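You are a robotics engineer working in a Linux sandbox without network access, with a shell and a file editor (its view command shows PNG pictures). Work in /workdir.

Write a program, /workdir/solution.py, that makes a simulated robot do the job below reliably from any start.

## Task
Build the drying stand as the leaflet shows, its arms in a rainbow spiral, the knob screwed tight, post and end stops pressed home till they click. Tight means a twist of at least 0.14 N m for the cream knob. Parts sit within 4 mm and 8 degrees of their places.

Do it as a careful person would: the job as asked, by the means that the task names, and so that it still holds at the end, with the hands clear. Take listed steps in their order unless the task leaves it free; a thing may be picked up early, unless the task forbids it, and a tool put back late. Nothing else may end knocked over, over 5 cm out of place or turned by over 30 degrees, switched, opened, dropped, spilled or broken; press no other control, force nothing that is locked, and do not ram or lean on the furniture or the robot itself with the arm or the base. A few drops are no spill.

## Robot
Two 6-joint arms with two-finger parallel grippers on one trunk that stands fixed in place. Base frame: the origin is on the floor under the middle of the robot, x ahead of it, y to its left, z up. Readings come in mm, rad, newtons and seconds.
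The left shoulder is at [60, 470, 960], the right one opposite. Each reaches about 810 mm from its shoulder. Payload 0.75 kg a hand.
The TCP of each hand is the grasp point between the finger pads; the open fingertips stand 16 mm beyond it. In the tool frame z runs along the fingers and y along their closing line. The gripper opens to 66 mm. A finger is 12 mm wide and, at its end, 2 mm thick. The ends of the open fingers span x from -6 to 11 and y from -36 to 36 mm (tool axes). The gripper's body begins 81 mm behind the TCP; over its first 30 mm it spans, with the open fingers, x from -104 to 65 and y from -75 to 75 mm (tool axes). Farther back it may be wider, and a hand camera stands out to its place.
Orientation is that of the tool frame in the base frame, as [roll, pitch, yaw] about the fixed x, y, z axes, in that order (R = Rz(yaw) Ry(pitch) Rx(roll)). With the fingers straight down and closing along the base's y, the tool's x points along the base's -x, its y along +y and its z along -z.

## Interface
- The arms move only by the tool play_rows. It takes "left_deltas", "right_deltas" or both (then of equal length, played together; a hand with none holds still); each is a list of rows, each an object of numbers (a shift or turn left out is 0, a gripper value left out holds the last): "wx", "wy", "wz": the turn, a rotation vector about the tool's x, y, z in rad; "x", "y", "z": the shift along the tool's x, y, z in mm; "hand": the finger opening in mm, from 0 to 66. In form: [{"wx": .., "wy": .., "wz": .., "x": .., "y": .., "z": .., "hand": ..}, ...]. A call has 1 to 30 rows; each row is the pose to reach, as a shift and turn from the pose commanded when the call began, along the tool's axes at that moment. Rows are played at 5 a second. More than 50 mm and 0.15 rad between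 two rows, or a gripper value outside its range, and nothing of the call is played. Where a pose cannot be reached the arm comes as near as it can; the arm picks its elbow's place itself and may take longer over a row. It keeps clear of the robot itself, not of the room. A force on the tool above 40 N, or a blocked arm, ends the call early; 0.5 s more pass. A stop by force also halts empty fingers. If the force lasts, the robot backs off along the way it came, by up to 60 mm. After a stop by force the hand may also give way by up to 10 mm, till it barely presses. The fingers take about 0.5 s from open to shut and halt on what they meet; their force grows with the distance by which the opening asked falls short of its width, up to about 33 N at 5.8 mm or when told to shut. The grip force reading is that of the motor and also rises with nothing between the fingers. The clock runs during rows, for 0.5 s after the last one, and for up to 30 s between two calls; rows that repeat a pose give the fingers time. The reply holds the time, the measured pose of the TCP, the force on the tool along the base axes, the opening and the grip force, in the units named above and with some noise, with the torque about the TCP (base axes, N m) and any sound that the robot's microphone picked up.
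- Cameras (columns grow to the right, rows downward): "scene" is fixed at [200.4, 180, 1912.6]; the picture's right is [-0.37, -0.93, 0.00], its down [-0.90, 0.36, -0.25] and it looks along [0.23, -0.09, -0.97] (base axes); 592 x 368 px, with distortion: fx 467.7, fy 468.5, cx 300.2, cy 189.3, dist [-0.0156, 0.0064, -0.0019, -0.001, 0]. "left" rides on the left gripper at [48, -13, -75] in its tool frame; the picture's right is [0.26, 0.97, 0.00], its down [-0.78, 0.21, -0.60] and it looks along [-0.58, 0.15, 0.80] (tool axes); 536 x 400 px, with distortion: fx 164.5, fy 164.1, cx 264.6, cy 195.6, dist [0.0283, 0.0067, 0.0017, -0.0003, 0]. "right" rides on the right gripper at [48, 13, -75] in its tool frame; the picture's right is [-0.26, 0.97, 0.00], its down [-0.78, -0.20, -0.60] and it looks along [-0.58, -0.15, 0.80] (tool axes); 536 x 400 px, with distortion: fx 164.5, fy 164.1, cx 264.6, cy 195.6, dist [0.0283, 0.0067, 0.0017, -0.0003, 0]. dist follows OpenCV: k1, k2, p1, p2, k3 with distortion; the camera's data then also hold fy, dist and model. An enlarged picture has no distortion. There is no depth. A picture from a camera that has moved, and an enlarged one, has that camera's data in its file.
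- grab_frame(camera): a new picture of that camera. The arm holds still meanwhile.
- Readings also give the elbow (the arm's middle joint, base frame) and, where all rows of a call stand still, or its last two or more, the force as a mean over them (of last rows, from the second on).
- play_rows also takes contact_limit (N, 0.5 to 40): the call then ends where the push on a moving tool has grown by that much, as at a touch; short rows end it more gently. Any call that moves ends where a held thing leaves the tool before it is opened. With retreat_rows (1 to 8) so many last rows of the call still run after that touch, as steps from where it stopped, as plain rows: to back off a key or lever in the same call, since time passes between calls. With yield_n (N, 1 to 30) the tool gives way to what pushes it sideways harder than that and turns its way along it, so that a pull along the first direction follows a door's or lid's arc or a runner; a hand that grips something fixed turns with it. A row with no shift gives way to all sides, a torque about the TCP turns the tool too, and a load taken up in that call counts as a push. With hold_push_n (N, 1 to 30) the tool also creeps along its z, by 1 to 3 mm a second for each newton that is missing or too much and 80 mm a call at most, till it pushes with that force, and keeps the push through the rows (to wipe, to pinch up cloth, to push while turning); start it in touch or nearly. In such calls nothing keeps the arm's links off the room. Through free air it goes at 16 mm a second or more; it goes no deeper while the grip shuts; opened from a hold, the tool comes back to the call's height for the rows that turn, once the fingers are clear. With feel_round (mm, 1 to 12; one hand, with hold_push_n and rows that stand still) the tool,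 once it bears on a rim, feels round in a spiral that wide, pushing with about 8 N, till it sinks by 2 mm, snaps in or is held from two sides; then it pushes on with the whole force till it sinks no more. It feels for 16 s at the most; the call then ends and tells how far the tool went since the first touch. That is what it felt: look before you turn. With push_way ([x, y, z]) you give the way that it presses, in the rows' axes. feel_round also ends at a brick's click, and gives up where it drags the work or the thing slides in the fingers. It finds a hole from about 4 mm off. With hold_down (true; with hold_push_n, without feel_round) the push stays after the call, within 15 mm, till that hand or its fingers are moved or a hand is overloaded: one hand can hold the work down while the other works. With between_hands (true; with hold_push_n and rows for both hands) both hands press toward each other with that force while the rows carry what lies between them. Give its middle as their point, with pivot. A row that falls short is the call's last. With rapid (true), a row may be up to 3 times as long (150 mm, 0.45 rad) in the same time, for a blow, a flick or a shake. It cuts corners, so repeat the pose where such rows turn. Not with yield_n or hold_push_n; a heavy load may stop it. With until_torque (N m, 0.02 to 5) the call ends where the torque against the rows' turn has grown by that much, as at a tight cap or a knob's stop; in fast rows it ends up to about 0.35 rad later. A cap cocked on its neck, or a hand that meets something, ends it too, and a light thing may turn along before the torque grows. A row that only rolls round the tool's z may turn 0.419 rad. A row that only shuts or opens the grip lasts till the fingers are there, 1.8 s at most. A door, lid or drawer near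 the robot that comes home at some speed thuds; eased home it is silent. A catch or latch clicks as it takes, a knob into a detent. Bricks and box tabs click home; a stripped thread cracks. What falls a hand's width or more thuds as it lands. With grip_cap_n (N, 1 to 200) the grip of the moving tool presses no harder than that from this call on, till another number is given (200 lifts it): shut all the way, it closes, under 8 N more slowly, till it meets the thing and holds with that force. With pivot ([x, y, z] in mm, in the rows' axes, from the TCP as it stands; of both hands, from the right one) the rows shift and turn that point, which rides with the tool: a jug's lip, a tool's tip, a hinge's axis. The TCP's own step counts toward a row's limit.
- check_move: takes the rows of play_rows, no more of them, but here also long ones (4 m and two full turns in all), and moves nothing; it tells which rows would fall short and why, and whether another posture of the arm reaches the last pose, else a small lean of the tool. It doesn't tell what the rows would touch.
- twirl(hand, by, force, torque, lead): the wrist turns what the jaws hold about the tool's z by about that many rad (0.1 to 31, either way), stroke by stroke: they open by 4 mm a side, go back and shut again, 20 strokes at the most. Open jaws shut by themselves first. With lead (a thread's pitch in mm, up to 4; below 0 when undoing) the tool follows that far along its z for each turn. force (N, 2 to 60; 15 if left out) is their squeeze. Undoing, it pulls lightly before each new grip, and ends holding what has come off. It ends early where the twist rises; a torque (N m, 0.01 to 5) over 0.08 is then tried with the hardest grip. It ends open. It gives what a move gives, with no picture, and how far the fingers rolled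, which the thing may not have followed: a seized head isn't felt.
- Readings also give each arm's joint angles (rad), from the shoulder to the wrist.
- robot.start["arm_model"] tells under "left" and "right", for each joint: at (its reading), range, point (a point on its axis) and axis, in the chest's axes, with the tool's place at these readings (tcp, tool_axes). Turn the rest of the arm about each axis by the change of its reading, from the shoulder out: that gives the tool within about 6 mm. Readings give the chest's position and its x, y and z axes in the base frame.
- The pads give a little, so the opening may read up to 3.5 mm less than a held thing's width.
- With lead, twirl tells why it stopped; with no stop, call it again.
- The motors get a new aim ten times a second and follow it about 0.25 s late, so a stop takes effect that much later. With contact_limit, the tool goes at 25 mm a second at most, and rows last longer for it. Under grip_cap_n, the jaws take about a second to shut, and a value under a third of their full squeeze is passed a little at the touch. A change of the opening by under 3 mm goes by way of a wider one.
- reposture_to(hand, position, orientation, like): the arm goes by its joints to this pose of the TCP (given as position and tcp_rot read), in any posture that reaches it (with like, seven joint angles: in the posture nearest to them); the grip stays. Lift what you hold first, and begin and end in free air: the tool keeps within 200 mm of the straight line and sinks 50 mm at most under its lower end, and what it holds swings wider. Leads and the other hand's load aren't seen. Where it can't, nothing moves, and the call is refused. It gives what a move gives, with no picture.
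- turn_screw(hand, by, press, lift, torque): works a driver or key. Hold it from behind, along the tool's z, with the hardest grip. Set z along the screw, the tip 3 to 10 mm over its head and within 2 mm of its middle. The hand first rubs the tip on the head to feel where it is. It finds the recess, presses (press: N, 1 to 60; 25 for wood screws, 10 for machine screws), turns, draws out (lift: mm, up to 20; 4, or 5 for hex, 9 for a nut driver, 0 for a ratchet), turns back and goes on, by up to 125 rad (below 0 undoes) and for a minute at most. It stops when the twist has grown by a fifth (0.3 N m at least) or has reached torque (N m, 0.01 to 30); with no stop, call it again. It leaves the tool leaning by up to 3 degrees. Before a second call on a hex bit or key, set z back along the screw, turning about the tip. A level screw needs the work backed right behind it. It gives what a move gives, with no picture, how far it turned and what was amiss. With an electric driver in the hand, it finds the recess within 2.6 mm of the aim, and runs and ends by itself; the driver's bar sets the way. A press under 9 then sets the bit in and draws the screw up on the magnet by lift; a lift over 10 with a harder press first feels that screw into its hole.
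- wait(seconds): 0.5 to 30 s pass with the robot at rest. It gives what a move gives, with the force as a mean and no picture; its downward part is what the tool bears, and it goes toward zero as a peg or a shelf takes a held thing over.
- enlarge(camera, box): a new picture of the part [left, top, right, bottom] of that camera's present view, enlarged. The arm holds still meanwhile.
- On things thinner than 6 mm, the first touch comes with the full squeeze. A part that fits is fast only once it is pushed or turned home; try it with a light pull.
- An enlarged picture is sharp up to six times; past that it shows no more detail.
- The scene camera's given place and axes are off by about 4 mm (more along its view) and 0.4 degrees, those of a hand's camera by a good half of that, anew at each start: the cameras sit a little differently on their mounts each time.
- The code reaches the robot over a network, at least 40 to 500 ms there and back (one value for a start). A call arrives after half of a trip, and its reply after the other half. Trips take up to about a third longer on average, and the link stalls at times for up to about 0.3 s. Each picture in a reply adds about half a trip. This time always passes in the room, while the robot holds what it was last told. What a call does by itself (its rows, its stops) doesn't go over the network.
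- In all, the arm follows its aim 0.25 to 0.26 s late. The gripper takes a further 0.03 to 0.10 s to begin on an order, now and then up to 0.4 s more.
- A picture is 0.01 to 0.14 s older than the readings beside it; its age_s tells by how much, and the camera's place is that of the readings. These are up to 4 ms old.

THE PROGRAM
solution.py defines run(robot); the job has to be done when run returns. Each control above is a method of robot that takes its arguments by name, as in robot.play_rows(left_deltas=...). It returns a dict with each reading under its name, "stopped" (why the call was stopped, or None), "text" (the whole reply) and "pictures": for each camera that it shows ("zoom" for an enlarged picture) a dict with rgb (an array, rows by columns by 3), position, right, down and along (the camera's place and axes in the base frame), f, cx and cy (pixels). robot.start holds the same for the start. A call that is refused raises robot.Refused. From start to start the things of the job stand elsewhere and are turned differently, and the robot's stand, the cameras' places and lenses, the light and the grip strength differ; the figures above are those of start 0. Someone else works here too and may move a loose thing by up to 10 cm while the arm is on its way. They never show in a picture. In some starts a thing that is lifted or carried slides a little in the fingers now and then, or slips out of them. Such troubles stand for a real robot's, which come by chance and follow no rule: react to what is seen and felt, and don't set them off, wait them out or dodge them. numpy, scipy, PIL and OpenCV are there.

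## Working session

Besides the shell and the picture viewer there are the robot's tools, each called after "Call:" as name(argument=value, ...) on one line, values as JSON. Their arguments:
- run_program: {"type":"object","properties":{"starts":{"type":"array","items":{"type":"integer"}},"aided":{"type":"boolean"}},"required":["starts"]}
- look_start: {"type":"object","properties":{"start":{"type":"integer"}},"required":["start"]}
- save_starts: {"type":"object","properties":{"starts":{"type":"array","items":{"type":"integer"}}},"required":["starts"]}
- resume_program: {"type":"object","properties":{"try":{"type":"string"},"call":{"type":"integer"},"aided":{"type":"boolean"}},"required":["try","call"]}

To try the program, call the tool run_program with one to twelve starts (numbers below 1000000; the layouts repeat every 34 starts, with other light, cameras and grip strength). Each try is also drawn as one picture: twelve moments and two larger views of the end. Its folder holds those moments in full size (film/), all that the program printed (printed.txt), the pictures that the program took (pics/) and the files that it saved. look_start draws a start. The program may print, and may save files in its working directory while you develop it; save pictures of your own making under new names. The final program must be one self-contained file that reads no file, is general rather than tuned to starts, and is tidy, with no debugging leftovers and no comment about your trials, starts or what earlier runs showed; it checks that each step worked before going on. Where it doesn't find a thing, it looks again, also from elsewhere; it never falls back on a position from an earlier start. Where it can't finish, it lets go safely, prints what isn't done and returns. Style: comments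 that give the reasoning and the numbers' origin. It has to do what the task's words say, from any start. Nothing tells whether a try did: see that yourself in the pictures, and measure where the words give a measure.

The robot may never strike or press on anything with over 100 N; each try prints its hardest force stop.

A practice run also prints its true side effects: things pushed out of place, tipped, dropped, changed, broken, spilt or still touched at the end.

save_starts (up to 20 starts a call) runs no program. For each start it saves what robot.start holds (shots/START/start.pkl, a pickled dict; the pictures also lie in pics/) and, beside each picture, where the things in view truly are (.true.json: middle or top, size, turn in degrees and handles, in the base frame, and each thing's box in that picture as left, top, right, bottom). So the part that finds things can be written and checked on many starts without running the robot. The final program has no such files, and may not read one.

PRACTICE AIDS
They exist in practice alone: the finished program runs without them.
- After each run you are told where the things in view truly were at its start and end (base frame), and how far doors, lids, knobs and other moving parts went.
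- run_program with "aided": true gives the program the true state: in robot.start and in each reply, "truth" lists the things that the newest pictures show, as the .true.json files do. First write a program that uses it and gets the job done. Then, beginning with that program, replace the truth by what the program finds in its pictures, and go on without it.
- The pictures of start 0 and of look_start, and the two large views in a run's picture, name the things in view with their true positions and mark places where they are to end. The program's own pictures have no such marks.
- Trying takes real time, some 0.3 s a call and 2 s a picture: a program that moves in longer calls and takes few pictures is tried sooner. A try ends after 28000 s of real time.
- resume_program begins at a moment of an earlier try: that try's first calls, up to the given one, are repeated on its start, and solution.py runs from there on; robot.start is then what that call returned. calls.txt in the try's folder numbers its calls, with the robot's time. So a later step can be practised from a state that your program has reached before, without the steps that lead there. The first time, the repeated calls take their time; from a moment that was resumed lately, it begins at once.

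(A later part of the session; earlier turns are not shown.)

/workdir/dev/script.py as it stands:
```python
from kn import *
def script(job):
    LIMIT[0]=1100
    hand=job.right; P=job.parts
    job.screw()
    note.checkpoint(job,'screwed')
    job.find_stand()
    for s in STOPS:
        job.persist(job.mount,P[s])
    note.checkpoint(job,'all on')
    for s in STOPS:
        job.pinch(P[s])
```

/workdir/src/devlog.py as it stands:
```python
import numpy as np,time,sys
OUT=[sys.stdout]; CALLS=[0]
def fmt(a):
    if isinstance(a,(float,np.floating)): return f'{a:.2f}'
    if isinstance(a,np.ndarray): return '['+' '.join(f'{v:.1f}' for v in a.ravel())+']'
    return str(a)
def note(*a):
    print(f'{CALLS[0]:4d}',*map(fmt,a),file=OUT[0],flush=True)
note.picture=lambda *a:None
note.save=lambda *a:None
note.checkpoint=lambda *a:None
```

```bash
cd /workdir; wc -l src/*.py dev/harness.py dev/script.py; cat src/a_geometry.py src/b_arm.py
```

```text
    79 src/a_geometry.py
   185 src/b_arm.py
   196 src/c_shapes.py
   162 src/d_views.py
    11 src/devlog.py
   158 src/e_finding.py
   206 src/f_world.py
   213 src/g_planning.py
   241 src/h_hand.py
   274 src/i_job.py
   314 src/j_stand.py
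    56 dev/harness.py
    12 dev/script.py
  2107 total
import functools
import itertools
import re

import cv2
import numpy as np
from scipy.optimize import linear_sum_assignment
from scipy.spatial import ConvexHull
from scipy.spatial.distance import cdist
from scipy.spatial.transform import Rotation

DEG = np.pi / 180
UP = np.array([0.0, 0.0, 1.0])

from devlog import note  # dev


class Trouble(Exception):
    """A step did not work out; the caller looks again and tries anew."""


# ------------------------------------------------------------------ poses
# A pose is a 4 x 4 matrix (mm). These helpers also take stacks of poses.

def turn(axis, angle):
    """The pose that turns about x (0), y (1) or z (2)."""
    angle = np.asarray(angle, float)
    pose = np.tile(np.eye(4), angle.shape + (1, 1))
    i, j = (axis + 1) % 3, (axis + 2) % 3
    pose[..., i, i] = pose[..., j, j] = np.cos(angle)
    pose[..., j, i] = np.sin(angle)
    pose[..., i, j] = -np.sin(angle)
    return pose


def shift(x=0.0, y=0.0, z=0.0):
    pose = np.tile(np.eye(4), np.broadcast(x, y, z).shape + (1, 1))
    pose[..., 0, 3], pose[..., 1, 3], pose[..., 2, 3] = x, y, z
    return pose


def inv(pose):
    back = np.swapaxes(pose, -1, -2).copy()
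    back[..., 3, :3] = 0
    back[..., :3, 3] = -(back[..., :3, :3] @ pose[..., :3, 3:])[..., 0]
    return back


def carry(pose, points):
    """Points given in the pose's own frame, in the outer frame."""
    return np.atleast_2d(points) @ np.swapaxes(pose[..., :3, :3], -1, -2) + pose[..., None, :3, 3]


def twist(six):
    """The pose for a shift and a rotation vector."""
    pose = shift(*six[:3])
    pose[:3, :3] = cv2.Rodrigues(np.array(six[3:], float))[0]
    return pose


def untwist(pose):
    return np.concatenate([pose[..., :3, 3], Rotation.from_matrix(pose[..., :3, :3]).as_rotvec()], -1)


def heading(pose):
    return np.arctan2(pose[1, 0], pose[0, 0])


def lean(pose):
    return np.arccos(np.clip(pose[2, 2], -1, 1))


def wrap(angle, period=2 * np.pi):
    return (angle + period / 2) % period - period / 2


def pointing(bearing, tilt, roll=0.0):
    """Fingers down, then swung by tilt towards the bearing. With no roll, the camera is behind them."""
    return turn(2, bearing) @ turn(1, np.pi - np.asarray(tilt)) @ turn(2, roll)
from a_geometry import *

# -------------------------------------------------------------------- arms
# Link lengths and joint ranges are those of robot.start["arm_model"]. The left arm counts
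# three of its joints the other way round; here both are counted like the right one.
SHOULDER = {"left": np.array([60.0, 470.0, 960.0]), "right": np.array([60.0, -470.0, 960.0])}
SENSE = {"left": np.array([-1, 1, 1, -1, 1, -1]), "right": np.ones(6)}
UPPER_ARM, FOREARM, HAND_LENGTH = np.array([60.0, 300.0]), 300.0, 199.8
# Kept some degrees inside the ranges. The wrist stays bent: straight, it has no sideways motion.
LOWEST = np.array([-100, -70, 22, -165, 16, -165]) * DEG
HIGHEST = np.array([100, 66, 165, 165, 120, 165]) * DEG
# A joint rests behind its aim by its friction, and below it by its sag for each 300 mm of
# lever that the hand's weight has on it (rad; the aim less the reading, moving either way).
FRICTION = np.array([4.0, 9.5, 7.0, 2.0, 2.0, 4.5]) / 1000
SAG = np.array([0.0, 11.5, 9.0, 0.0, 0.0, 0.0]) / 1000
# The motors' torque for each radian of lag (N mm), from the force readings beside that lag.
STIFFNESS = np.array([70, 200, 230, 88, 122, 21]) * 1000.0
# Spread of what the readings miss: joint zeros, the base's place and tilt, the camera's
# mount, and the links' bending under the hand's weight.
ERROR_SPREAD = np.r_[[0.03] * 6, [2.0] * 3, [0.012] * 2, [2.5] * 3, [0.004] * 3, [0.006] * 4]


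def links(q):
    """The frames of the six joints and of the TCP, seen from the shoulder."""
    q = np.moveaxis(q, -1, 0)
    frames = [turn(2, q[0])]
    for step in (turn(1, q[1]), shift(UPPER_ARM[0], 0, UPPER_ARM[1]) @ turn(1, q[2] - np.pi / 2),
                 shift(FOREARM) @ turn(0, q[3]), turn(1, q[4]), turn(0, q[5]),
                 shift(HAND_LENGTH) @ turn(1, np.pi / 2)):
        frames.append(frames[-1] @ step)
    return frames


def jacobian(q, point):
    """How a point of the tool moves (rows 0 to 2) and the tool turns (3 to 5) with each joint."""
    frames = links(q)
    place = carry(frames[6], point)[..., 0, :]
    axes = np.stack([f[..., :3, i] for f, i in zip(frames, (2, 1, 1, 0, 1, 0))], -1)
    arms = np.stack([place - f[..., :3, 3] for f in frames[:6]], -1)
    return np.concatenate([np.cross(axes, arms, axis=-2), axes], -2)


def levers(q):
    """The lever of the hand's weight on each joint, in units of 300 mm."""
    return jacobian(q, [-12.0, 0.0, -130.0])[..., 2, :] / 300


def joints_for(pose, branch=1):
    """Joint angles for poses seen from the shoulder; NaN where they are out of reach."""
    wrist = pose[..., :3, 3] - HAND_LENGTH * pose[..., :3, 2]
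    far, upper = np.linalg.norm(wrist, axis=-1), np.linalg.norm(UPPER_ARM)
    crank = np.arctan2(*UPPER_ARM)
    with np.errstate(invalid="ignore"):
        at_shoulder = np.arccos((upper ** 2 + far ** 2 - FOREARM ** 2) / (2 * upper * far))
        at_elbow = np.arccos((upper ** 2 + FOREARM ** 2 - far ** 2) / (2 * upper * FOREARM))
    q0 = np.arctan2(wrist[..., 1], wrist[..., 0])
    q1 = np.arctan2(np.hypot(wrist[..., 0], wrist[..., 1]), wrist[..., 2]) - at_shoulder - crank
    q2 = np.pi - at_elbow + crank
    m = inv(turn(2, q0) @ turn(1, q1 + q2 - np.pi / 2)) @ pose @ turn(1, -np.pi / 2)
    return np.stack([q0, q1, q2, np.arctan2(branch * m[..., 1, 0], -branch * m[..., 2, 0]),
                     branch * np.arccos(np.clip(m[..., 0, 0], -1, 1)),
                     np.arctan2(branch * m[..., 0, 1], branch * m[..., 0, 2])], -1)


def between(a, b, pace=1.0):
    """Joint angles from a to b, in rows within the 50 mm and 0.15 rad that a row may have."""
    poses = links(np.linspace(a, b, 11))[6]
    steps = untwist(inv(poses[:-1]) @ poses[1:])
    rows = 10 * (np.linalg.norm(steps.reshape(-1, 2, 3), axis=2) / [47, 0.14]).max()
    count = max(int(np.ceil(rows / pace)), 1)
    return a + np.arange(1, count + 1)[:, None] / count * (b - a)


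class Arm:
    """One arm: its readings, what they miss (errors), and moves that allow for its soft joints."""

    def __init__(self, robot, side):
        self.robot, self.side = robot, side
        self.errors = np.zeros(len(ERROR_SPREAD))
        self.bias, self.sounds = np.zeros(6), []
        self.read(robot.start)
        self.aim = self.q.copy()
        self.mount = inv(self.as_read) @ camera_pose(robot.start["pictures"][side])

    def read(self, reply):
        side = self.side
        self.as_read = shift(*reply[side + "_position"])
        self.as_read[:3, :3] = Rotation.from_euler("xyz", reply[side + "_tcp_rot"]).as_matrix()
        # The pose is given more finely than the joint angles are.
        rough = np.delete(reply[side + "_joint angles"], 2) * SENSE[side]
        fine = joints_for(shift(*-SHOULDER[side]) @ self.as_read, 1 if rough[4] > 0 else -1)
        self.q = fine if np.all(np.abs(fine - rough) < 0.02) else rough
        self.opening = reply[side + "_opening"]
        self.force = np.array(reply.get(side + "_mean force", reply[side + "_force"]))
        self.moment = np.array(reply[side + "_moment"])
        self.listen(reply)

    def listen(self, reply):
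        """Keep what the microphone picked up: a fit snaps as it takes, and pops as it comes apart."""
        for line in re.findall(r"^heard.*", reply.get("text", ""), re.MULTILINE):
            self.sounds += re.findall(r"snap|pop", line.replace("click", "snap"))

    def base(self, errors):
        return shift(*SHOULDER[self.side]) @ twist(np.r_[errors[6:11], 0])

    def tool(self, q=None, errors=None):
        """Where the tool truly is at these readings."""
        q = self.q if q is None else q
        errors = self.errors if errors is None else errors
        return self.base(errors) @ links(q + errors[:6] + np.r_[0, errors[17:], 0] * levers(q))[6]

    def lens(self, errors=None):
        """The camera in the tool's frame."""
        return twist((self.errors if errors is None else errors)[11:17]) @ self.mount

    def solve(self, pose):
        """The readings at which the tool truly has this pose; NaN where it can't."""
        q = joints_for(inv(self.base(self.errors)) @ pose) - self.errors[:6]
        q = q - np.r_[0, self.errors[17:], 0] * levers(q)
        return np.where(((q >= LOWEST) & (q <= HIGHEST)).all(-1, keepdims=True), q, np.nan)

    def rest(self, q):
        """The aim about which the joints rest at q."""
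        return q + SAG * levers(q) + self.bias

    def lag(self, q, force, point):
        """How far the aim must lead for this point of the tool to press with this force."""
        return np.asarray(force, float) @ jacobian(q, point)[..., :3, :] / STIFFNESS

    def rows(self, aims, opening=None):
        steps = inv(links(self.aim)[6]) @ links(np.atleast_2d(aims))[6]
        rows = [dict(zip(("x", "y", "z", "wx", "wy", "wz"), step)) for step in untwist(steps).tolist()]
        if opening is not None:
            rows[0]["hand"] = float(opening)
        return rows

    def play(self, aims, opening=None, **options):
        """Give the motors these aims, one a row. Returns why the rows were stopped, or None."""
        aims = np.concatenate([between(a, b) for a, b in itertools.pairwise([self.aim, *np.atleast_2d(aims)])])
        for first in range(0, len(aims), 30):
            part = aims[first:first + 30]
            reply = self.robot.play_rows(**{self.side + "_deltas": self.rows(part, opening)}, **options)
            if self.played(reply, part[-1]):
                return reply["stopped"] or "the arm fell short"
        return None

    def follow(self, path, opening=None, **options):
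        """Bring the readings along this path: each joint's aim leads it by its friction."""
        lead, aims = np.zeros(6), []
        for a, b in itertools.pairwise([self.q, *path]):
            lead = np.clip(lead + (b - a) / 0.002, -1, 1)
            aims.append(self.rest(b) + lead * FRICTION)
        return self.play(aims + aims[-1:], opening, **options)

    def roll(self, angle, step=0.4, **options):
        """Turn the last joint alone; such rows may be up to 0.419 rad long."""
        count = int(abs(angle) / step) + 1
        rows = [{"wz": angle * min(k + 1, count) / count} for k in range(count + 1)]
        reply = self.robot.play_rows(**{self.side + "_deltas": rows}, **options)
        return self.played(reply, self.aim + [0, 0, 0, 0, 0, angle])

    def played(self, reply, aim):
        """Take in a reply. Where the rows were cut short, the motors' torque tells what their aim is now."""
        self.read(reply)
        cut = bool(reply["stopped"]) or np.abs(self.q - aim)[:3].max() > 0.3
        torques = np.r_[self.force, 1000 * self.moment] @ jacobian(self.q, np.zeros(3))
        self.aim = self.rest(self.q) - torques / STIFFNESS if cut else aim.copy()
        return cut

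    def reposture(self, q):
        """A move to a pose given outright, after which the aim is known again."""
        pose = shift(*SHOULDER[self.side]) @ links(q)[6]
        reply = self.robot.reposture_to(
            hand=self.side, position=pose[:3, 3].tolist(),
            orientation=Rotation.from_matrix(pose[:3, :3]).as_euler("xyz").tolist(),
            like=np.insert(q * SENSE[self.side], 2, 0).tolist())
        self.bias[:] = 0
        self.played(reply, q)


def camera_pose(picture):
    pose = shift(*picture["position"])
    u, _, v = np.linalg.svd(np.c_[picture["right"], picture["down"], picture["along"]])
    pose[:3, :3] = u @ v
    return pose
```

```bash
cd /workdir; cat src/f_world.py src/g_planning.py
```

```text
from e_finding import *

# ------------------------------------------------------ what lies where
FLAT, FLIPPED, LYING = np.eye(4), turn(0, np.pi), turn(1, np.pi / 2)
# The ways a thing may lie: its pose over the floor, the height of its clearest outline from
# above, and the headings to try (degrees: step and range). The first way is the usual one.
RESTS = {
    "foot": [(FLAT, 10, 1, 1)],
    "dish": [(FLAT, 20, 1, 1), (shift(z=18) @ FLIPPED, 14, 1, 1)],
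    "arm": [(FLAT, 14, 3, 360), (shift(z=19) @ FLIPPED, 20, 3, 360), (shift(z=13) @ turn(0, np.pi / 2), 20, 3, 360)],
    "cradle": [(FLAT, 3, 1.5, 180)],
    "post": [(shift(z=7) @ LYING, 14, 2, 360)],
    "sleeve": [(FLAT, 60, 1, 1), (shift(z=13) @ LYING, 14, 6, 180)],
    "knob": [(FLAT, 20, 1, 1), (shift(z=16.5) @ LYING, 14, 10, 360)],
    "collar": [(FLAT, 10, 1, 1)],
    "stop": [(FLAT, 20, 1, 1), (shift(z=9.5) @ LYING, 10, 10, 360)],
}
IN_CRADLE = shift(-100.3, 0, 18.6) @ LYING
STOPS = [f"{colour} arm's stop" for colour in HUES]
SURE = 0.55  # share of a part's outline that must lie on edges for it to be found
SEEN = 0.4  # and for it to count as being where it was expected; anything else gives about 0.2


class Part:
    def __init__(self, name, kind):
        self.name, self.kind = name, kind
        self.pose, self.state = None, "lost"  # or "loose", "held", "fitted"

    @property
    def shape(self):
        return SHAPES[self.kind]

    @property
    def middle(self):
        return carry(self.pose, self.shape.middle)[0]


def refine(views, things, frame, spread, search=None, others=(), rounds=6):
    """Fit one motion to all the things (shape, pose); spread and search are along the frame's axes.
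    Returns the motion, and the share of the outlines on edges in all pictures and in the last."""
    cameras = inv(np.array([view.pose() for view in views]))[:, None]
    shapes, poses = zip(*things, *others)
    poses, moving = np.array(poses), np.arange(len(poses))[:, None, None] < len(things)
    back = np.linalg.inv(frame)  # in full, or rounding errors would grow from fit to fit

    def motion(x):
        return frame @ twist(x) @ back

    x, hits, counts = fit(views, shapes, lambda x: cameras @ np.where(moving, motion(x) @ poses, poses),
                          np.array(spread, float), search, rounds, wanted=len(things))
    return motion(x), hits.sum() / max(counts.sum(), 25), hits[-1].sum() / max(counts[-1].sum(), 25)


def best_of(views, things, motions, frame, spread, search, others=()):
    """Refine the things' pose after each of these motions, till one fits well. Earlier ones are likelier."""
    best = FLAT, -1, -1
    for start in motions:
        motion, share, last = refine(views, [(shape, start @ pose) for shape, pose in things], start @ frame,
                                     spread, search, others)
        if share > best[1] + 0.06:
            best = motion @ start, share, last
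        if best[1] > 0.6:
            break
    return best


def spiral(step, rings):
    """Level shifts on a grid, the smallest first."""
    steps = sorted(itertools.product(range(-rings, rings + 1), repeat=2), key=np.linalg.norm)
    return shift(*np.transpose(steps) * step)


def best_views(views, point, count=8):
    """The pictures that show this place largest and from above."""
    def worth(view):
        camera = view.pose()
        near = carry(inv(camera), point)[0]
        pixel = view.pixels(near)
        if near[2] < 20 or not view.within(pixel, 10) or not view.open_area[int(pixel[1]), int(pixel[0])]:
            return 0
        return view.focal[0] * (camera[2, 3] - point[2]) / np.dot(near, near)
    return sorted([v for v in views if worth(v) > 0], key=worth)[-count:]


class World:
    """The mat and the parts, as last seen."""

    def __init__(self):
        kinds = {**{kind: kind for kind in RESTS if kind not in ("arm", "stop")},
                 **dict.fromkeys(HUES, "arm"), **dict.fromkeys(STOPS, "stop")}
        self.parts = {name: Part(name, kind) for name, kind in kinds.items()}
        self.mat = None

    def inside_mat(self, x, y):
        """How far a place is within the mat's edge; below zero outside."""
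        back = inv(self.mat)
        return np.minimum(*[MAT_SIZE[k] / 2 - np.abs(back[k, 0] * x + back[k, 1] * y + back[k, 3]) for k in (0, 1)])

    def floor(self, x, y):
        if self.mat is None:
            return MAT_TOP + 0 * x
        return np.where(self.inside_mat(x, y) > 0, MAT_TOP, TABLE_TOP)

    def others(self, *parts, around=None):
        """Shape and pose of all things but these that lie or stand somewhere known."""
        return [(p.shape, p.pose) for p in self.parts.values() if p not in parts and p.state in ("loose", "fitted")
                and (around is None or np.linalg.norm(p.middle - around) < 120 + p.shape.radius)]

    def taken(self, shape, pose):
        """Would a thing there share room with a part that is known already?"""
        inwards = shape.middle - shape.edges[::3, :3]
        points = carry(pose, shape.edges[::3, :3] + 5 * inwards / np.linalg.norm(inwards, axis=1)[:, None])
        return any(np.mean(other.distance(carry(inv(place), points)) < 0) > 0.15
                   for other, place in self.others(around=carry(pose, shape.middle)[0]))

    def guesses(self, kind, views, top, maps, ways):
        """Rough poses for a part of this kind, the likeliest first."""
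        cradle = self.parts["cradle"]
        if kind == "post" and cradle.state == "loose":
            yield from (cradle.pose @ turn(2, way) @ IN_CRADLE for way in (0, np.pi))
        for rest, height, step, span in RESTS[kind][ways]:
            if height not in maps:
                maps[height] = top.edges(views, height)
            for score, pose in top.matches(maps[height], SHAPES[kind], rest, height, np.arange(0, span, step) * DEG):
                if score > 0.15:
                    yield shift(z=self.floor(*carry(pose, SHAPES[kind].middle)[0, :2])) @ pose

    def checked(self, shape, pose, views):
        """Fit a guess to the pictures, flat as guessed and then free to lean. Returns share and pose."""
        middle = carry(pose, shape.middle)[0]
        near, others = best_views(views, middle), self.others(around=middle)
        if not near:
            return 0, pose
        best, tip = (0, pose), 4 / shape.radius
        # Before the mat is known the arms' errors are too, so that heights and tilts mean little.
        for leaning in (True,) if self.mat is None else (False, True):
            motion, share, _ = refine(near, [(shape, pose)], shift(*middle),
                                      [5, 5, 4, 2 * tip, 2 * tip, 0.1] if leaning else [5, 5, 1.5, 1e-3, 1e-3, 0.1],
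                                      [2, 2, 2, tip, tip, 0.02] if leaning else [2, 2, 1, 0, 0, 0.02], others, 5)
            if self.mat is None or share > best[0] + 0.04 and abs(carry(motion, middle)[0, 2] - middle[2]) < 5 + 3 * leaning:
                best = share, motion @ pose
            if best[0] > 0.7 or self.mat is None or abs(self.inside_mat(*middle[:2])) > shape.radius + 3:
                break  # only across the mat's edge may a part lean
        return best

    def search(self, views, kinds=RESTS, region=WHOLE_TABLE, sure=SURE):
        """Look for the lost parts of these kinds: big ones first, and the usual way of lying first."""
        top, maps = TopView(region, self.floor), {}
        for ways, kind in itertools.product((slice(0, 1), slice(1, None)), kinds):
            shape, lost = SHAPES[kind], [p for p in self.parts.values() if p.kind == kind and p.state == "lost"]
            found = []
            for pose in self.guesses(kind, views, top, maps, ways) if lost else ():
                if not self.taken(shape, pose):
                    found.append(self.checked(shape, pose, views))
                if len(found) >= 2 * len(lost) + 3 or sum(f[0] > 0.7 for f in found) >= len(lost) + (kind == "post"):
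                    break
            for share, pose in sorted(found, key=lambda f: -f[0]):
                if share > sure and lost and not self.taken(shape, pose):
                    part = self.parts[colour_of(views, pose)] if kind == "arm" else lost[0]
                    if part in lost:
                        lost.remove(part)
                        part.pose, part.state = pose, "loose"
                        note("found", part.name, share, pose[:3, 3], lean(pose) / DEG)  # dev
                elif share > 0.42: note("rejected", kind, share, pose[:3, 3])  # dev

    def find_mat(self, views):
        top = TopView(WHOLE_TABLE)
        headings = np.arange(-12, 12.1, 0.5) * DEG
        mat = shift(z=MAT_TOP) @ top.matches(top.edges(views, 0), SHAPES["mat"], FLAT, 0, headings)[0][1]
        self.mat = refine(views, [(SHAPES["mat"], mat)], mat, [8, 8, 0.01, 1e-5, 1e-5, 0.02],
                          [3, 3, 0, 0, 0, 0.005])[0] @ mat

    def calibrate(self, arms, views, slack):
        """Fit the arms' errors to the parts that lie flat, well within the mat or well off it."""
        flat = [p for p in self.parts.values() if p.state == "loose" and lean(p.pose) < 6 * DEG
                and np.ptp(self.floor(*carry(p.pose, p.shape.edges[:, :3])[:, :2].T)) == 0]
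        if len(flat) < 4:
            raise Trouble("too few parts are in sight")
        poses = [shift(*p.pose[:2, 3], self.floor(*p.middle[:2])) @ turn(2, heading(p.pose)) for p in flat]
        for part, pose in zip(flat, align_finely(arms, views, [p.shape for p in flat], poses, slack)):
            part.pose = pose

    def take_stock(self, arms, views):
        """From the first pictures: the arms' errors, by the big parts, and then all that lies there."""
        align_roughly(arms, views)
        self.search(views, ["foot", "dish", "arm"], sure=0.3)
        self.calibrate(arms, views, 2.0)
        self.calibrate(arms, views, 0.7)
        self.find_mat(views)
        for part in self.parts.values():
            part.state = "lost"
        self.search(views)
        self.calibrate(arms, views, 0.4)


def colour_of(views, pose):
    """The colour of the arm that lies there, from the hues along its bar."""
    points = carry(pose, [(x, 0, 8) for x in range(20, 105, 5)])
    colours = []
    for view in best_views(views, carry(pose, SHAPES["arm"].middle)[0]):
        pixels = view.pixels(carry(inv(view.pose()), points))
        columns, rows = pixels[view.within(pixels)].round().astype(int).T
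        colours.append(view.rgb[rows, columns][view.open_area[rows, columns] > 0])
    hue, saturation, _ = hue_and_depth(np.concatenate(colours)[None])
    mean = np.angle(np.sum(saturation * np.exp(1j * hue * DEG)), deg=True)
    return min(HUES, key=lambda name: abs(wrap(mean - HUES[name], 360)))
from f_world import *

# ---------------------------------------------------------------- planning


def box_points(low, high, step=12):
    axes = [np.linspace(a, b, int(np.ceil((b - a) / step)) + 1) for a, b in zip(low, high)]
    points = np.stack(np.meshgrid(*axes), -1).reshape(-1, 3)
    return points[((points == low) | (points == high)).any(1)]


@functools.cache
def hand_points(side, opening):
    """Points all over a hand, in the tool's frame, and the room that each is to have (mm)."""
    heights = np.linspace(FINGER[-1, 0], FINGER[0, 0] - 1.5, 18)
    finger = finger_points(np.array([np.interp(heights, FINGER[::-1, 0], c) for c in FINGER[::-1].T]).T, opening)
    points = np.concatenate([
        finger, finger * [1, -1, 1],
        box_points((-20, -75, -103), (27, 75, -70)),  # rail
        box_points((-104, -25, -133), (-45, 25, -88)),  # the big camera
        box_points((41, 4, -96), (62, 22, -74)) * [1, 1 if side == "right" else -1, 1],  # the small one
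        box_points((-40, -30, -220), (30, 30, -103), 20)])  # motor and wrist
    return points, np.interp(points[:, 2], [-70, 10], [6, 0])


def pinch(height, depth, tilt):
    """Fingers on an upright thing: depth mm from their tips they pass its axis at about this
    height, but their lower corner stays 2 mm over its underside."""
    aside = np.clip(tilt / (20 * DEG), -1, 1) * (depth < 7) * 4
    height = max(height, 2 + depth * np.cos(tilt) + (8 - abs(aside)) * abs(np.sin(tilt)))
    return shift(z=height) @ pointing(0, tilt) @ shift(-aside, 0, depth - 16)


def grasps(places, height, depth, tilts, liked):
    """All tool poses in a part's frame for these places and tilts, and how much each is disliked."""
    tilts = np.array(tilts) * DEG
    poses = np.array(places)[:, None] @ np.array([pinch(height, depth, t) for t in tilts])
    dislike = np.tile(((tilts - liked * DEG) / (35 * DEG)) ** 2, len(places))
    return poses.reshape(-1, 4, 4), dislike


AROUND = turn(2, np.arange(0, 360, 15) * DEG)
SIXTHS, HALVES = AROUND[::4], AROUND[::12]
SMALL_TILTS, BIG_TILTS = range(-45, 50, 5), [t for t in range(-90, 95, 5) if abs(t) >= 40]
# The width between the fingers, and the grasps. A positive tilt has the camera underneath.
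WIDTHS = {"foot": 34, "post": 14, "dish": 3, "sleeve": 26, "arm": 8, "collar": 30, "knob": 33, "stop": 19}
GRASPS = {
    "foot": grasps(AROUND, 29, 12, SMALL_TILTS, 10),
    "post": grasps(AROUND[::2], 68, 10, BIG_TILTS, 60),
    "dish": grasps([t @ shift(y=y) for t in AROUND for y in (-55, 55)], 11, 6, SMALL_TILTS, 20),
    "sleeve": grasps(AROUND, 42, 12, range(-90, 95, 5), 40),
    "arm": grasps([shift(x) @ t for x in (42, 50, 58) for t in HALVES], 7, 5, SMALL_TILTS, -10),
    "collar": grasps(AROUND, 5, 3, SMALL_TILTS, 0),
    "knob": grasps(AROUND, 14, 11, SMALL_TILTS, 0),
    "stop": grasps(AROUND, 11, 8, SMALL_TILTS, 0),
}
# At the stand, the knob is turned by the wrist's roll, and the camera has to see under a stop.
SEATING = {**GRASPS, "knob": grasps(AROUND, 14, 11, [0], 0), "stop": grasps(AROUND, 11, 8, range(0, 45, 5), 15)}
STAND_OFF = 65  # mm from which a part is looked at before the fingers go round it
LIFT = 45
SIGHT = np.array([-0.17, 0, 0.985])  # from the camera, well clear of the fingertips


class Planner(Arm):
    """An arm that knows the room it needs."""

    def __init__(self, robot, side, world):
        super().__init__(robot, side)
        self.world = world
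        self.load, self.grip = None, None  # the part that is held, and its pose in the tool's frame

    def room(self, q, opening, things, load=()):
        """For each set of readings, the least room (mm) that hand, forearm and load have to spare."""
        q = np.atleast_2d(q)
        points, needs = hand_points(self.side, round(opening))
        points, needs = np.r_[points, np.reshape(load, (-1, 3))], np.r_[needs, np.zeros(len(load)), [45] * 8]
        elbow, wrist = (SHOULDER[self.side] + frame[:, None, :3, 3] for frame in links(q)[2:4])
        points = np.concatenate([carry(self.tool(q), points),
                                 elbow + np.linspace(0, 1, 8)[:, None] * (wrist - elbow)], 1)
        spare = points[..., 2] - self.world.floor(points[..., 0], points[..., 1]) - needs
        least = np.minimum(spare.min(1), 40)
        for shape, pose in [(SHAPES["behind"], self.world.mat), *things]:
            near = shape.distance(carry(inv(pose), points[:, ::25].reshape(-1, 3))).reshape(len(q), -1).min(1) < 100
            if near.any():
                least[near] = np.minimum(least[near], (shape.distance(carry(inv(pose), points[near])) - needs).min(1))
        return least

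    def outline(self):
        """Points of the load, in the tool's frame."""
        return carry(self.grip, self.load.shape.edges[::12, :3]) if self.load else ()

    def strain(self, q):
        """How awkward postures are: near a joint's end, stretched out, or with the wrist straight."""
        soft = np.array([20, 15, 25, 60, 20, 30]) * DEG
        nearness = np.maximum(1 - np.minimum(q - LOWEST, HIGHEST - q) / soft, 0)
        return np.nan_to_num((nearness ** 2).sum(-1) * 3 + 0.1 * q[..., 5] ** 2, nan=np.inf)

    def raised(self, pose, height):
        """The pose lifted, and drawn in a little, as the reach shrinks with the height."""
        inwards = SHOULDER[self.side][:2] - pose[..., :2, 3]
        inwards *= 0.2 * height / np.linalg.norm(inwards, axis=-1, keepdims=True)
        return shift(inwards[..., 0], inwards[..., 1], height) @ pose

    def taking(self, poses):
        """Readings (on the last axis but one) for taking hold at these tool poses: before, there, after."""
        return self.solve(np.stack([poses @ shift(z=-STAND_OFF), poses, self.raised(poses, LIFT)], -3))

    def giving(self, poses, rise):
        """The same for coming down by rise mm to these tool poses and backing away."""
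        return self.solve(np.stack([shift(z=rise) @ poses, poses, poses @ shift(z=-40)], -3))

    def spare(self, q, part, things):
        """The room along the way through these readings, with the fingers open for the part."""
        return self.room(np.concatenate([np.linspace(q[0], q[1], 5), np.linspace(q[1], q[2], 3)[1:]]),
                         WIDTHS[part.kind] + 16, things).min()

    def plan(self, part, goals, rise, start=None, cost=0.0, more=(), seating=True):
        """The best way to bring the part to one of the goals, from start or as it is held.
        Returns (cost, grasp, goal), or None."""
        held = start is None and self.load is part
        start = part.pose if start is None else start
        holds, dislike = (inv(self.grip)[None], np.zeros(1)) if held else (SEATING if seating else GRASPS)[part.kind]
        things = [*self.world.others(part), *more]
        taking = self.taking(start @ holds)
        costs = dislike + (0 if held else self.strain(taking).max(-1))
        able = np.nonzero(np.isfinite(costs))[0]
        giving = self.giving(np.array(goals)[:, None] @ holds[able], rise)
        costs = costs[able] + np.reshape(cost, (-1, 1)) + self.strain(giving).max(-1)
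        known = {}

        def tightness(q, pose):
            key = tuple(np.round(q[1], 3))
            if key not in known:
                spare = min(self.spare(q, part, things), self.clear_of(part, pose, q[1]))
                known[key] = np.inf if spare < -1 else max(2 - spare, 0) / 2
            return known[key]

        best = None
        for g, k in zip(*np.unravel_index(np.argsort(costs, axis=None), costs.shape)):
            total = costs[g, k]
            if total >= (best[0] if best else np.inf):
                break
            total += 0 if held else tightness(taking[able[k]], start)
            total += tightness(giving[g, k], goals[g]) if total < np.inf else 0
            if total < (best[0] if best else np.inf):
                best = total, holds[able[k]], goals[g]
        return best

    def ease(self, part, starts, goals, rise):
        """The least strain with which the part could be brought to a goal from each start, room aside."""
        holds, dislike = SEATING[part.kind]
        costs = dislike + self.strain(self.giving(goals[:, None] @ holds, rise)).max(-1).min(0)
        able = np.argsort(costs)[:len(costs) // 2]
        near = np.linalg.norm(starts[:, :2, 3] - SHOULDER[self.side][:2], axis=1) < 760
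        ease = np.full(len(starts), np.inf)
        ease[near] = (costs[able] + self.strain(self.solve(starts[near, None] @ holds[able]))).min(1)
        return ease

    def clear_of(self, part, pose, q):
        """The room between a part and the hand that holds it, the fingers apart."""
        points, needs = hand_points(self.side, WIDTHS[part.kind])
        body = points[:, 2] < -69
        return (part.shape.distance(carry(inv(pose) @ self.tool(q), points[body])) - needs[body]).min()

    def vantage(self, point, distance, earlier=()):
        """Readings at which the camera sees the point past the fingers, unlike at the earlier ones."""
        turns = pointing(np.arange(0, 360, 20)[:, None] * DEG, np.arange(-30, 46, 15) * DEG).reshape(-1, 4, 4)
        q = self.solve(shift(*point) @ turns @ shift(*-self.mount[:3, 3] - distance * SIGHT))
        sights = turns[:, :3, :3] @ SIGHT
        costs = self.strain(q) + 0.3 * np.abs(q - self.q).sum(1) + 4 * (1 + sights[:, 2])
        for tool in map(self.tool, earlier):
            costs += 4 * np.exp(-np.sum((sights - tool[:3, :3] @ SIGHT) ** 2, 1) / 0.15) + turns[:, :3, 0] @ tool[:3, 0]
        for k in np.argsort(costs):
            if np.isfinite(costs[k]) and self.room(q[k], self.opening, self.world.others(), self.outline())[0] > 15:
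                return q[k]
        raise Trouble("the place can't be looked at")

    def route(self, goal, opening):
        """Readings to pass on the way to the goal: straight if there is room, else over the top."""
        things = self.world.others()
        load = self.outline()

        def spare(a, b):
            path = np.r_[[a], between(a, b, 0.3)]
            return path, self.room(path, opening, things, load)

        def ways_out(q):
            """Postures higher up that are reached from q without coming closer to anything."""
            tool, ways = self.tool(q), [[]]
            for back, height in ((0, 50), (0, 110), (60, 0), (60, 80), (0, 180), (60, 170), (0, 260)):
                for way in ([self.solve(self.raised(tool @ shift(z=-back), height))], [q - [0, height / 500, 0, 0, 0, 0]]):
                    if np.all(way[0] >= LOWEST):
                        room = spare(q, way[0])[1]
                        if room.min() >= min(room[0] - 1.5, 15):
                            ways.append(way)
                            break
            return ways

        best = (-np.inf, [])
        for hard in (False, True):
            ways = itertools.product(ways_out(self.q), ways_out(goal)) if hard else [([], [])]
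            for out, back in sorted(ways, key=lambda w: np.abs(np.diff([self.q, *w[0], *w[1], goal], axis=0)).sum()):
                path, room = spare((out or [self.q])[0], (back or [goal])[0])
                # The arm trails its aim, so the room has to grow with the distance from both ends.
                places = carry(self.tool(path), [(0, 0, 0), (-100, 0, -100)])
                ends = [np.linalg.norm(places - places[k], axis=2).max(1) for k in (0, -1)]
                wanted = np.minimum(22, np.minimum(room[0] + 0.1 * ends[0], room[-1] + 0.1 * ends[1]) - 1.5)
                if np.all(room >= wanted):
                    return out + back + [goal]
                best = max(best, (room.min(), out + back + [goal]), key=lambda b: b[0])
        if best[0] < 3:
            raise Trouble("no free way for the hand")
        return best[1]
```

```bash
cd /workdir; cat src/h_hand.py
```

```text
from g_planning import *

# ------------------------------------------------- moving, looking, holding
PARKED = shift(330, -560, 1050) @ pointing(-20 * DEG, 0)  # for the right hand
MIRROR = np.diag([1.0, -1, 1, 1])


class Hand(Planner):
    def __init__(self, robot, side, world):
        super().__init__(robot, side, world)
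        self.wide = View(robot.start["pictures"][side], self)

    def own(self, pose):
        """A pose for the right hand, mirrored if this is the left."""
        return pose if self.side == "right" else MIRROR @ pose @ MIRROR

    def move(self, path, opening=None, free=True, **options):
        if not np.isfinite(path).all():
            raise Trouble("a pose is out of reach")
        moved = np.abs(path[-1] - self.q) > 3 * FRICTION
        stopped = self.follow(path, opening, **options)
        note("   move", self.side, len(path), (path[-1] - self.q) * 1000, "bias", self.bias * 1000, self.force)  # dev
        self.checked(stopped)
        if free:
            self.bias += 0.4 * moved * np.clip(path[-1] - self.q, -0.03, 0.03)

    def travel(self, goal, opening=None):
        """Go to these readings by a free way, halting at its corners so as not to cut them."""
        if not np.isfinite(goal).all():
            raise Trouble("a pose is out of reach")
        corners = self.route(goal, max(self.opening, opening or 0))
        self.move(np.concatenate([[*between(a, b, 0.7 if self.load else 0.9), b]
                                  for a, b in itertools.pairwise([self.q, *corners])]), opening)

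    def glide(self, pose, step=10, **options):
        """Go to a tool pose in a straight line, step mm a row."""
        now = self.tool()
        way = untwist(inv(now) @ pose)
        rows = int(max(np.linalg.norm(way[:3]) / step, np.linalg.norm(way[3:]) / 0.08)) + 1
        self.move(self.solve(np.array([now @ twist(way * (k + 1) / rows) for k in range(rows)])), **options)

    def nudge(self, way, point):
        """Shift a point of the tool by a few mm with the three big joints. They move in jerks of
        1 to 2 mm, so the aims go 80 % of the way; a joint that is to stay is eased. The wrist
        jerks by 3 mm and is left alone."""
        step = np.linalg.solve(jacobian(self.q, point)[:3, :3], way)
        sense, lag = np.sign(step) * (np.abs(step) > 0.0009), (self.aim - self.rest(self.q))[:3]
        lead = np.where(sense == 0, 0.7 * lag, sense * np.maximum(0.8 * FRICTION[:3], sense * lag) + 0.8 * step)
        self.checked(self.play([self.aim + np.r_[lead - lag, 0, 0, 0]] * 2))

    def settle(self, pose, point, tolerance):
        """Bring a point of the tool to where this pose has it."""
        for _ in range(7):
            miss = (carry(pose, point) - carry(self.tool(), point))[0]
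            note("   settle", miss)  # dev
            if np.hypot(*miss[:2]) < tolerance and abs(miss[2]) < max(tolerance, 1.3):
                return
            self.nudge(np.clip(miss, -6, 6), point)

    def overreach(self, point):
        """How far (mm) the aim lies beyond the tool, friction apart: it presses with some 1.5 N a mm."""
        lag = self.aim - self.rest(self.q)
        return jacobian(self.q, point)[:3] @ (lag - np.clip(lag, -FRICTION, FRICTION))

    def checked(self, stopped):
        part = self.load
        if part and (self.opening < WIDTHS[part.kind] / 2 - 1 or "left the tool" in (stopped or "")):
            self.load, part.state, part.pose = None, "lost", self.tool() @ self.grip
            raise Trouble(f"the {part.name} slipped from the fingers")
        if stopped:
            raise Trouble(f"the {self.side} hand was stopped: {stopped}")

    def fingers(self, opening, force=200):
        """Open or shut the fingers; with a limit on their force they take a second."""
        self.play([self.aim] * (3 if force == 200 else 6), opening, grip_cap_n=force)

    def push(self, force):
        """Press down with this force, of which the joints' friction keeps back some 4 N."""
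        aim = self.rest(self.q) + self.lag(self.q, -force * UP, TIP)
        self.checked(self.play([np.r_[aim[:5], self.aim[5]]] * 2))

    def back_off(self):
        """Get away from whatever a failed step has left the hand close to."""
        try:
            if self.room(self.q, self.opening, self.world.others(), self.outline())[0] < 20 or self.tool()[2, 3] < 790:
                self.glide(shift(z=30) @ self.tool() if self.load else self.tool() @ shift(z=-40), 8)
        except Trouble:
            self.play([self.rest(self.q)])

    def park(self):
        self.travel(self.solve(self.own(PARKED)), 0)

    def picture(self, points=None):
        """A picture enlarged round these points, or of the whole view."""
        return View(self.snap(None if points is None else self.box_round(points)), self)

    def box_round(self, points):
        pixels, size = self.wide.pixels(carry(inv(self.tool() @ self.lens()), points)), self.wide.size
        low, high = np.clip(pixels.min(0), 0, size), np.clip(pixels.max(0), 0, size)
        half = size / 2 * np.clip(((high - low) / size).max(), 1 / 6, 0.9)
        middle = np.clip((low + high) / 2, half, size - half)
        return np.r_[middle - half, middle + half].round().astype(int).tolist()

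    def snap(self, box=None):
        reply = self.robot.enlarge(camera=self.side, box=box) if box else self.robot.grab_frame(camera=self.side)
        self.listen(reply)
        return reply["pictures"]["zoom" if box else self.side]

    def sees(self, tool, points):
        """Would the camera see these points from this tool pose, past the fingers and their load?"""
        camera = tool @ self.lens()
        near = carry(inv(camera), points)
        screens = [(fingers_shape(self.opening), tool)] + ([(self.load.shape, tool @ self.grip)] if self.load else [])
        return (self.wide.within(self.wide.pixels(near), 8).all() and near[:, 2].min() > 15
                and not any(shape.hides(carry(inv(pose), points), (inv(pose) @ camera)[:3, 3]).any() for shape, pose in screens))

    def look_round(self, place, distance, count=3):
        """Pictures of a place's surroundings from several sides."""
        views, stations = [], []
        for _ in range(count):
            stations.append(self.vantage(place, distance, stations))
            self.travel(stations[-1], None if self.load else 0)
            views += [self.picture(), self.picture(ball(place, 0.5 * distance))]
        return views

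    def look_at(self, part, views, search=3.0):
        """Take one more picture of a part that is not held, and fit its pose to all of them."""
        views.append(self.picture(ball(part.middle, part.shape.radius + 2 * search + 2)))
        tip = 1 / part.shape.radius
        motion, share, last = refine(views, [(part.shape, part.pose)], shift(*part.middle),
                                     [4, 4, 2, 0.01 + tip / 4, 0.01 + tip / 4, 0.06],
                                     np.array([1, 1, 0.5, 0.003, 0.003, 0.01]) * search,
                                     self.world.others(part, around=part.middle))
        note("  look_at", part.name, share, last, carry(motion, part.middle)[0] - part.middle, untwist(motion)[3:] / DEG)  # dev
        note.picture(views[-1], [(part.shape, motion @ part.pose)], part.name)  # dev
        if last < SEEN:
            part.state = "lost"
            raise Trouble(f"the {part.name} is not where it was")
        part.pose = motion @ part.pose

    def close_in(self, part, grasp, opening, tolerance=1.5):
        """Bring the open fingers round a part, looking at it again and again on the way in."""
        views = []
        self.travel(self.solve(part.pose @ grasp @ shift(z=-STAND_OFF)), opening)
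        self.look_at(part, views)
        self.glide(part.pose @ grasp @ shift(z=-28))
        self.look_at(part, views, 1.5)
        self.glide(part.pose @ grasp, 6, free=False)
        self.settle(part.pose @ grasp, TIP, tolerance)
        self.look_at(part, views, 1.0)

    def grab(self, part, grasp):
        width = WIDTHS[part.kind]
        self.close_in(part, grasp, width + 20, 3 if part.kind == "foot" else 1.5)
        self.fingers(0)
        note("  closed", self.opening)  # dev
        if not width - 5 < self.opening < width + 3 or self.opening < 0.3:
            self.fingers(width + 20)
            raise Trouble(f"the fingers missed the {part.name}")
        self.load, part.state, self.grip = part, "held", inv(self.tool()) @ part.pose
        self.grip[1, 3] -= (self.grip @ grasp)[1, 3]  # the fingers have centred it

    def take(self, part, grasp):
        self.grab(part, grasp)
        self.glide(self.raised(self.tool(), LIFT), 8)
        self.check_hold()

    def drag(self, goal):
        """Slide the held foot straight to the goal. That takes some 12 N. The aim leads by half of
        it, as the foot slips on in jerks; what is still missing then is added."""
        now = self.tool() @ self.grip
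        way, angle = goal[:3, 3] - now[:3, 3], wrap(heading(goal) - heading(now))
        length = np.hypot(*way[:2]) + 1e-6
        shares = np.linspace(0, 1, int(max(length / 10, abs(angle) / 0.04)) + 2)
        path = self.solve(shift(*np.outer(way, shares)) @ shift(*now[:3, 3]) @ turn(2, angle * shares)
                          @ shift(*-now[:3, 3]) @ self.tool())
        self.move(path + self.lag(path, np.r_[way[:2] / length * 6, 3], TIP), free=False)
        missing = (goal - self.tool() @ self.grip)[:2, 3] @ way[:2] / length
        note("   drag", way, angle / DEG, self.force, self.opening, missing)  # dev
        if missing > 6:
            more = self.solve(shift(*way / length * min(missing, 25)) @ self.tool()) - self.q
            self.play(self.aim + np.outer([0.3, 0.6, 0.9, 0.9], np.nan_to_num(more)))
        self.play([self.rest(self.q)] * 2)

    def read_socket(self, foot):
        """Find how the foot's hexagon is turned, from a close picture of it."""
        middle = carry(foot.pose, [0, 0, BOSS_HEIGHT])[0]
        view = self.picture(ball(middle, 24))
        fits = []
        for pose in foot.pose @ turn(2, np.arange(-24, 25, 12) * DEG):
            motion, share, _ = refine([view], [(SHAPES["socket"], pose)], shift(*middle), [2, 2, 0.5, 1e-3, 1e-3, 0.2],
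                                      [1, 1, 0.2, 0, 0, 0.08])
            fits.append((share, motion @ pose))
        share, pose = max(fits, key=lambda f: f[0])
        note("  socket", [(round(s, 2), round(heading(p) / DEG, 1)) for s, p in fits])  # dev
        note.picture(view, [(SHAPES["socket"], pose)], "socket")  # dev
        foot.pose = foot.pose @ turn(2, heading(inv(foot.pose) @ pose))

    def check_hold(self):
        """See how the part sits in the fingers. It may have slid or swung between the pads."""
        part, tool = self.load, self.tool()
        view = self.picture(ball(carry(tool @ self.grip, part.shape.edges[::9, :3]), 8))
        slips = [FLAT, *(shift(*TIP) @ twist([x, 0, z, 0, swing * DEG, 0]) @ shift(*-TIP)
                         for x, z, swing in ((0, 4, 0), (-4, 0, 0), (4, 0, 0), (0, 0, -10), (0, 0, 10), (0, 8, 0)))]
        motion, share, _ = best_of([view], [(part.shape, tool @ self.grip)], tool @ slips @ inv(tool), tool @ shift(*TIP),
                                   [2, 1.5, 2, 0.02, 0.06, 0.02], [1.5, 1.5, 1.5, 0.01, 0.03, 0.01],
                                   self.world.others(around=tool[:3, 3]))
        note("  hold", part.name, share, untwist(inv(tool) @ motion @ tool) / [1, 1, 1, DEG, DEG, DEG], self.opening)  # dev
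        note.picture(view, [(part.shape, motion @ tool @ self.grip)], "hold")  # dev
        if share > SEEN:
            self.grip = inv(tool) @ motion @ tool @ self.grip
        part.pose = tool @ self.grip

    def let_go(self, state):
        """Ease off, open the fingers and draw them back."""
        part = self.load
        part.pose, part.state, self.load = self.tool() @ self.grip, state, None
        self.fingers(WIDTHS[part.kind] + 14)
        self.glide(self.tool() @ shift(z=-40), 8)

    def put(self, goals, cost=0.0):
        """Set the held part down on the table in one of these poses."""
        part = self.load
        plan = self.plan(part, goals, LIFT, cost=cost)
        if not plan:
            raise Trouble(f"no place is in reach for the {part.name}")
        self.travel(self.solve(shift(z=LIFT) @ plan[2] @ inv(self.grip)))
        self.check_hold()
        self.glide(shift(z=7) @ plan[2] @ inv(self.grip))
        self.glide(shift(z=-2) @ plan[2] @ inv(self.grip), 3, free=False)
        self.let_go("loose")
        part.pose = plan[2]
        self.look_at(part, [])


TIP = np.array([0.0, 0.0, 10.0])  # the middle of the pads


def ball(points, radius):
    """Points that span the room within radius of the given ones."""
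    return (np.atleast_2d(points)[:, None] + radius * np.r_[np.eye(3), -np.eye(3)]).reshape(-1, 3)
```

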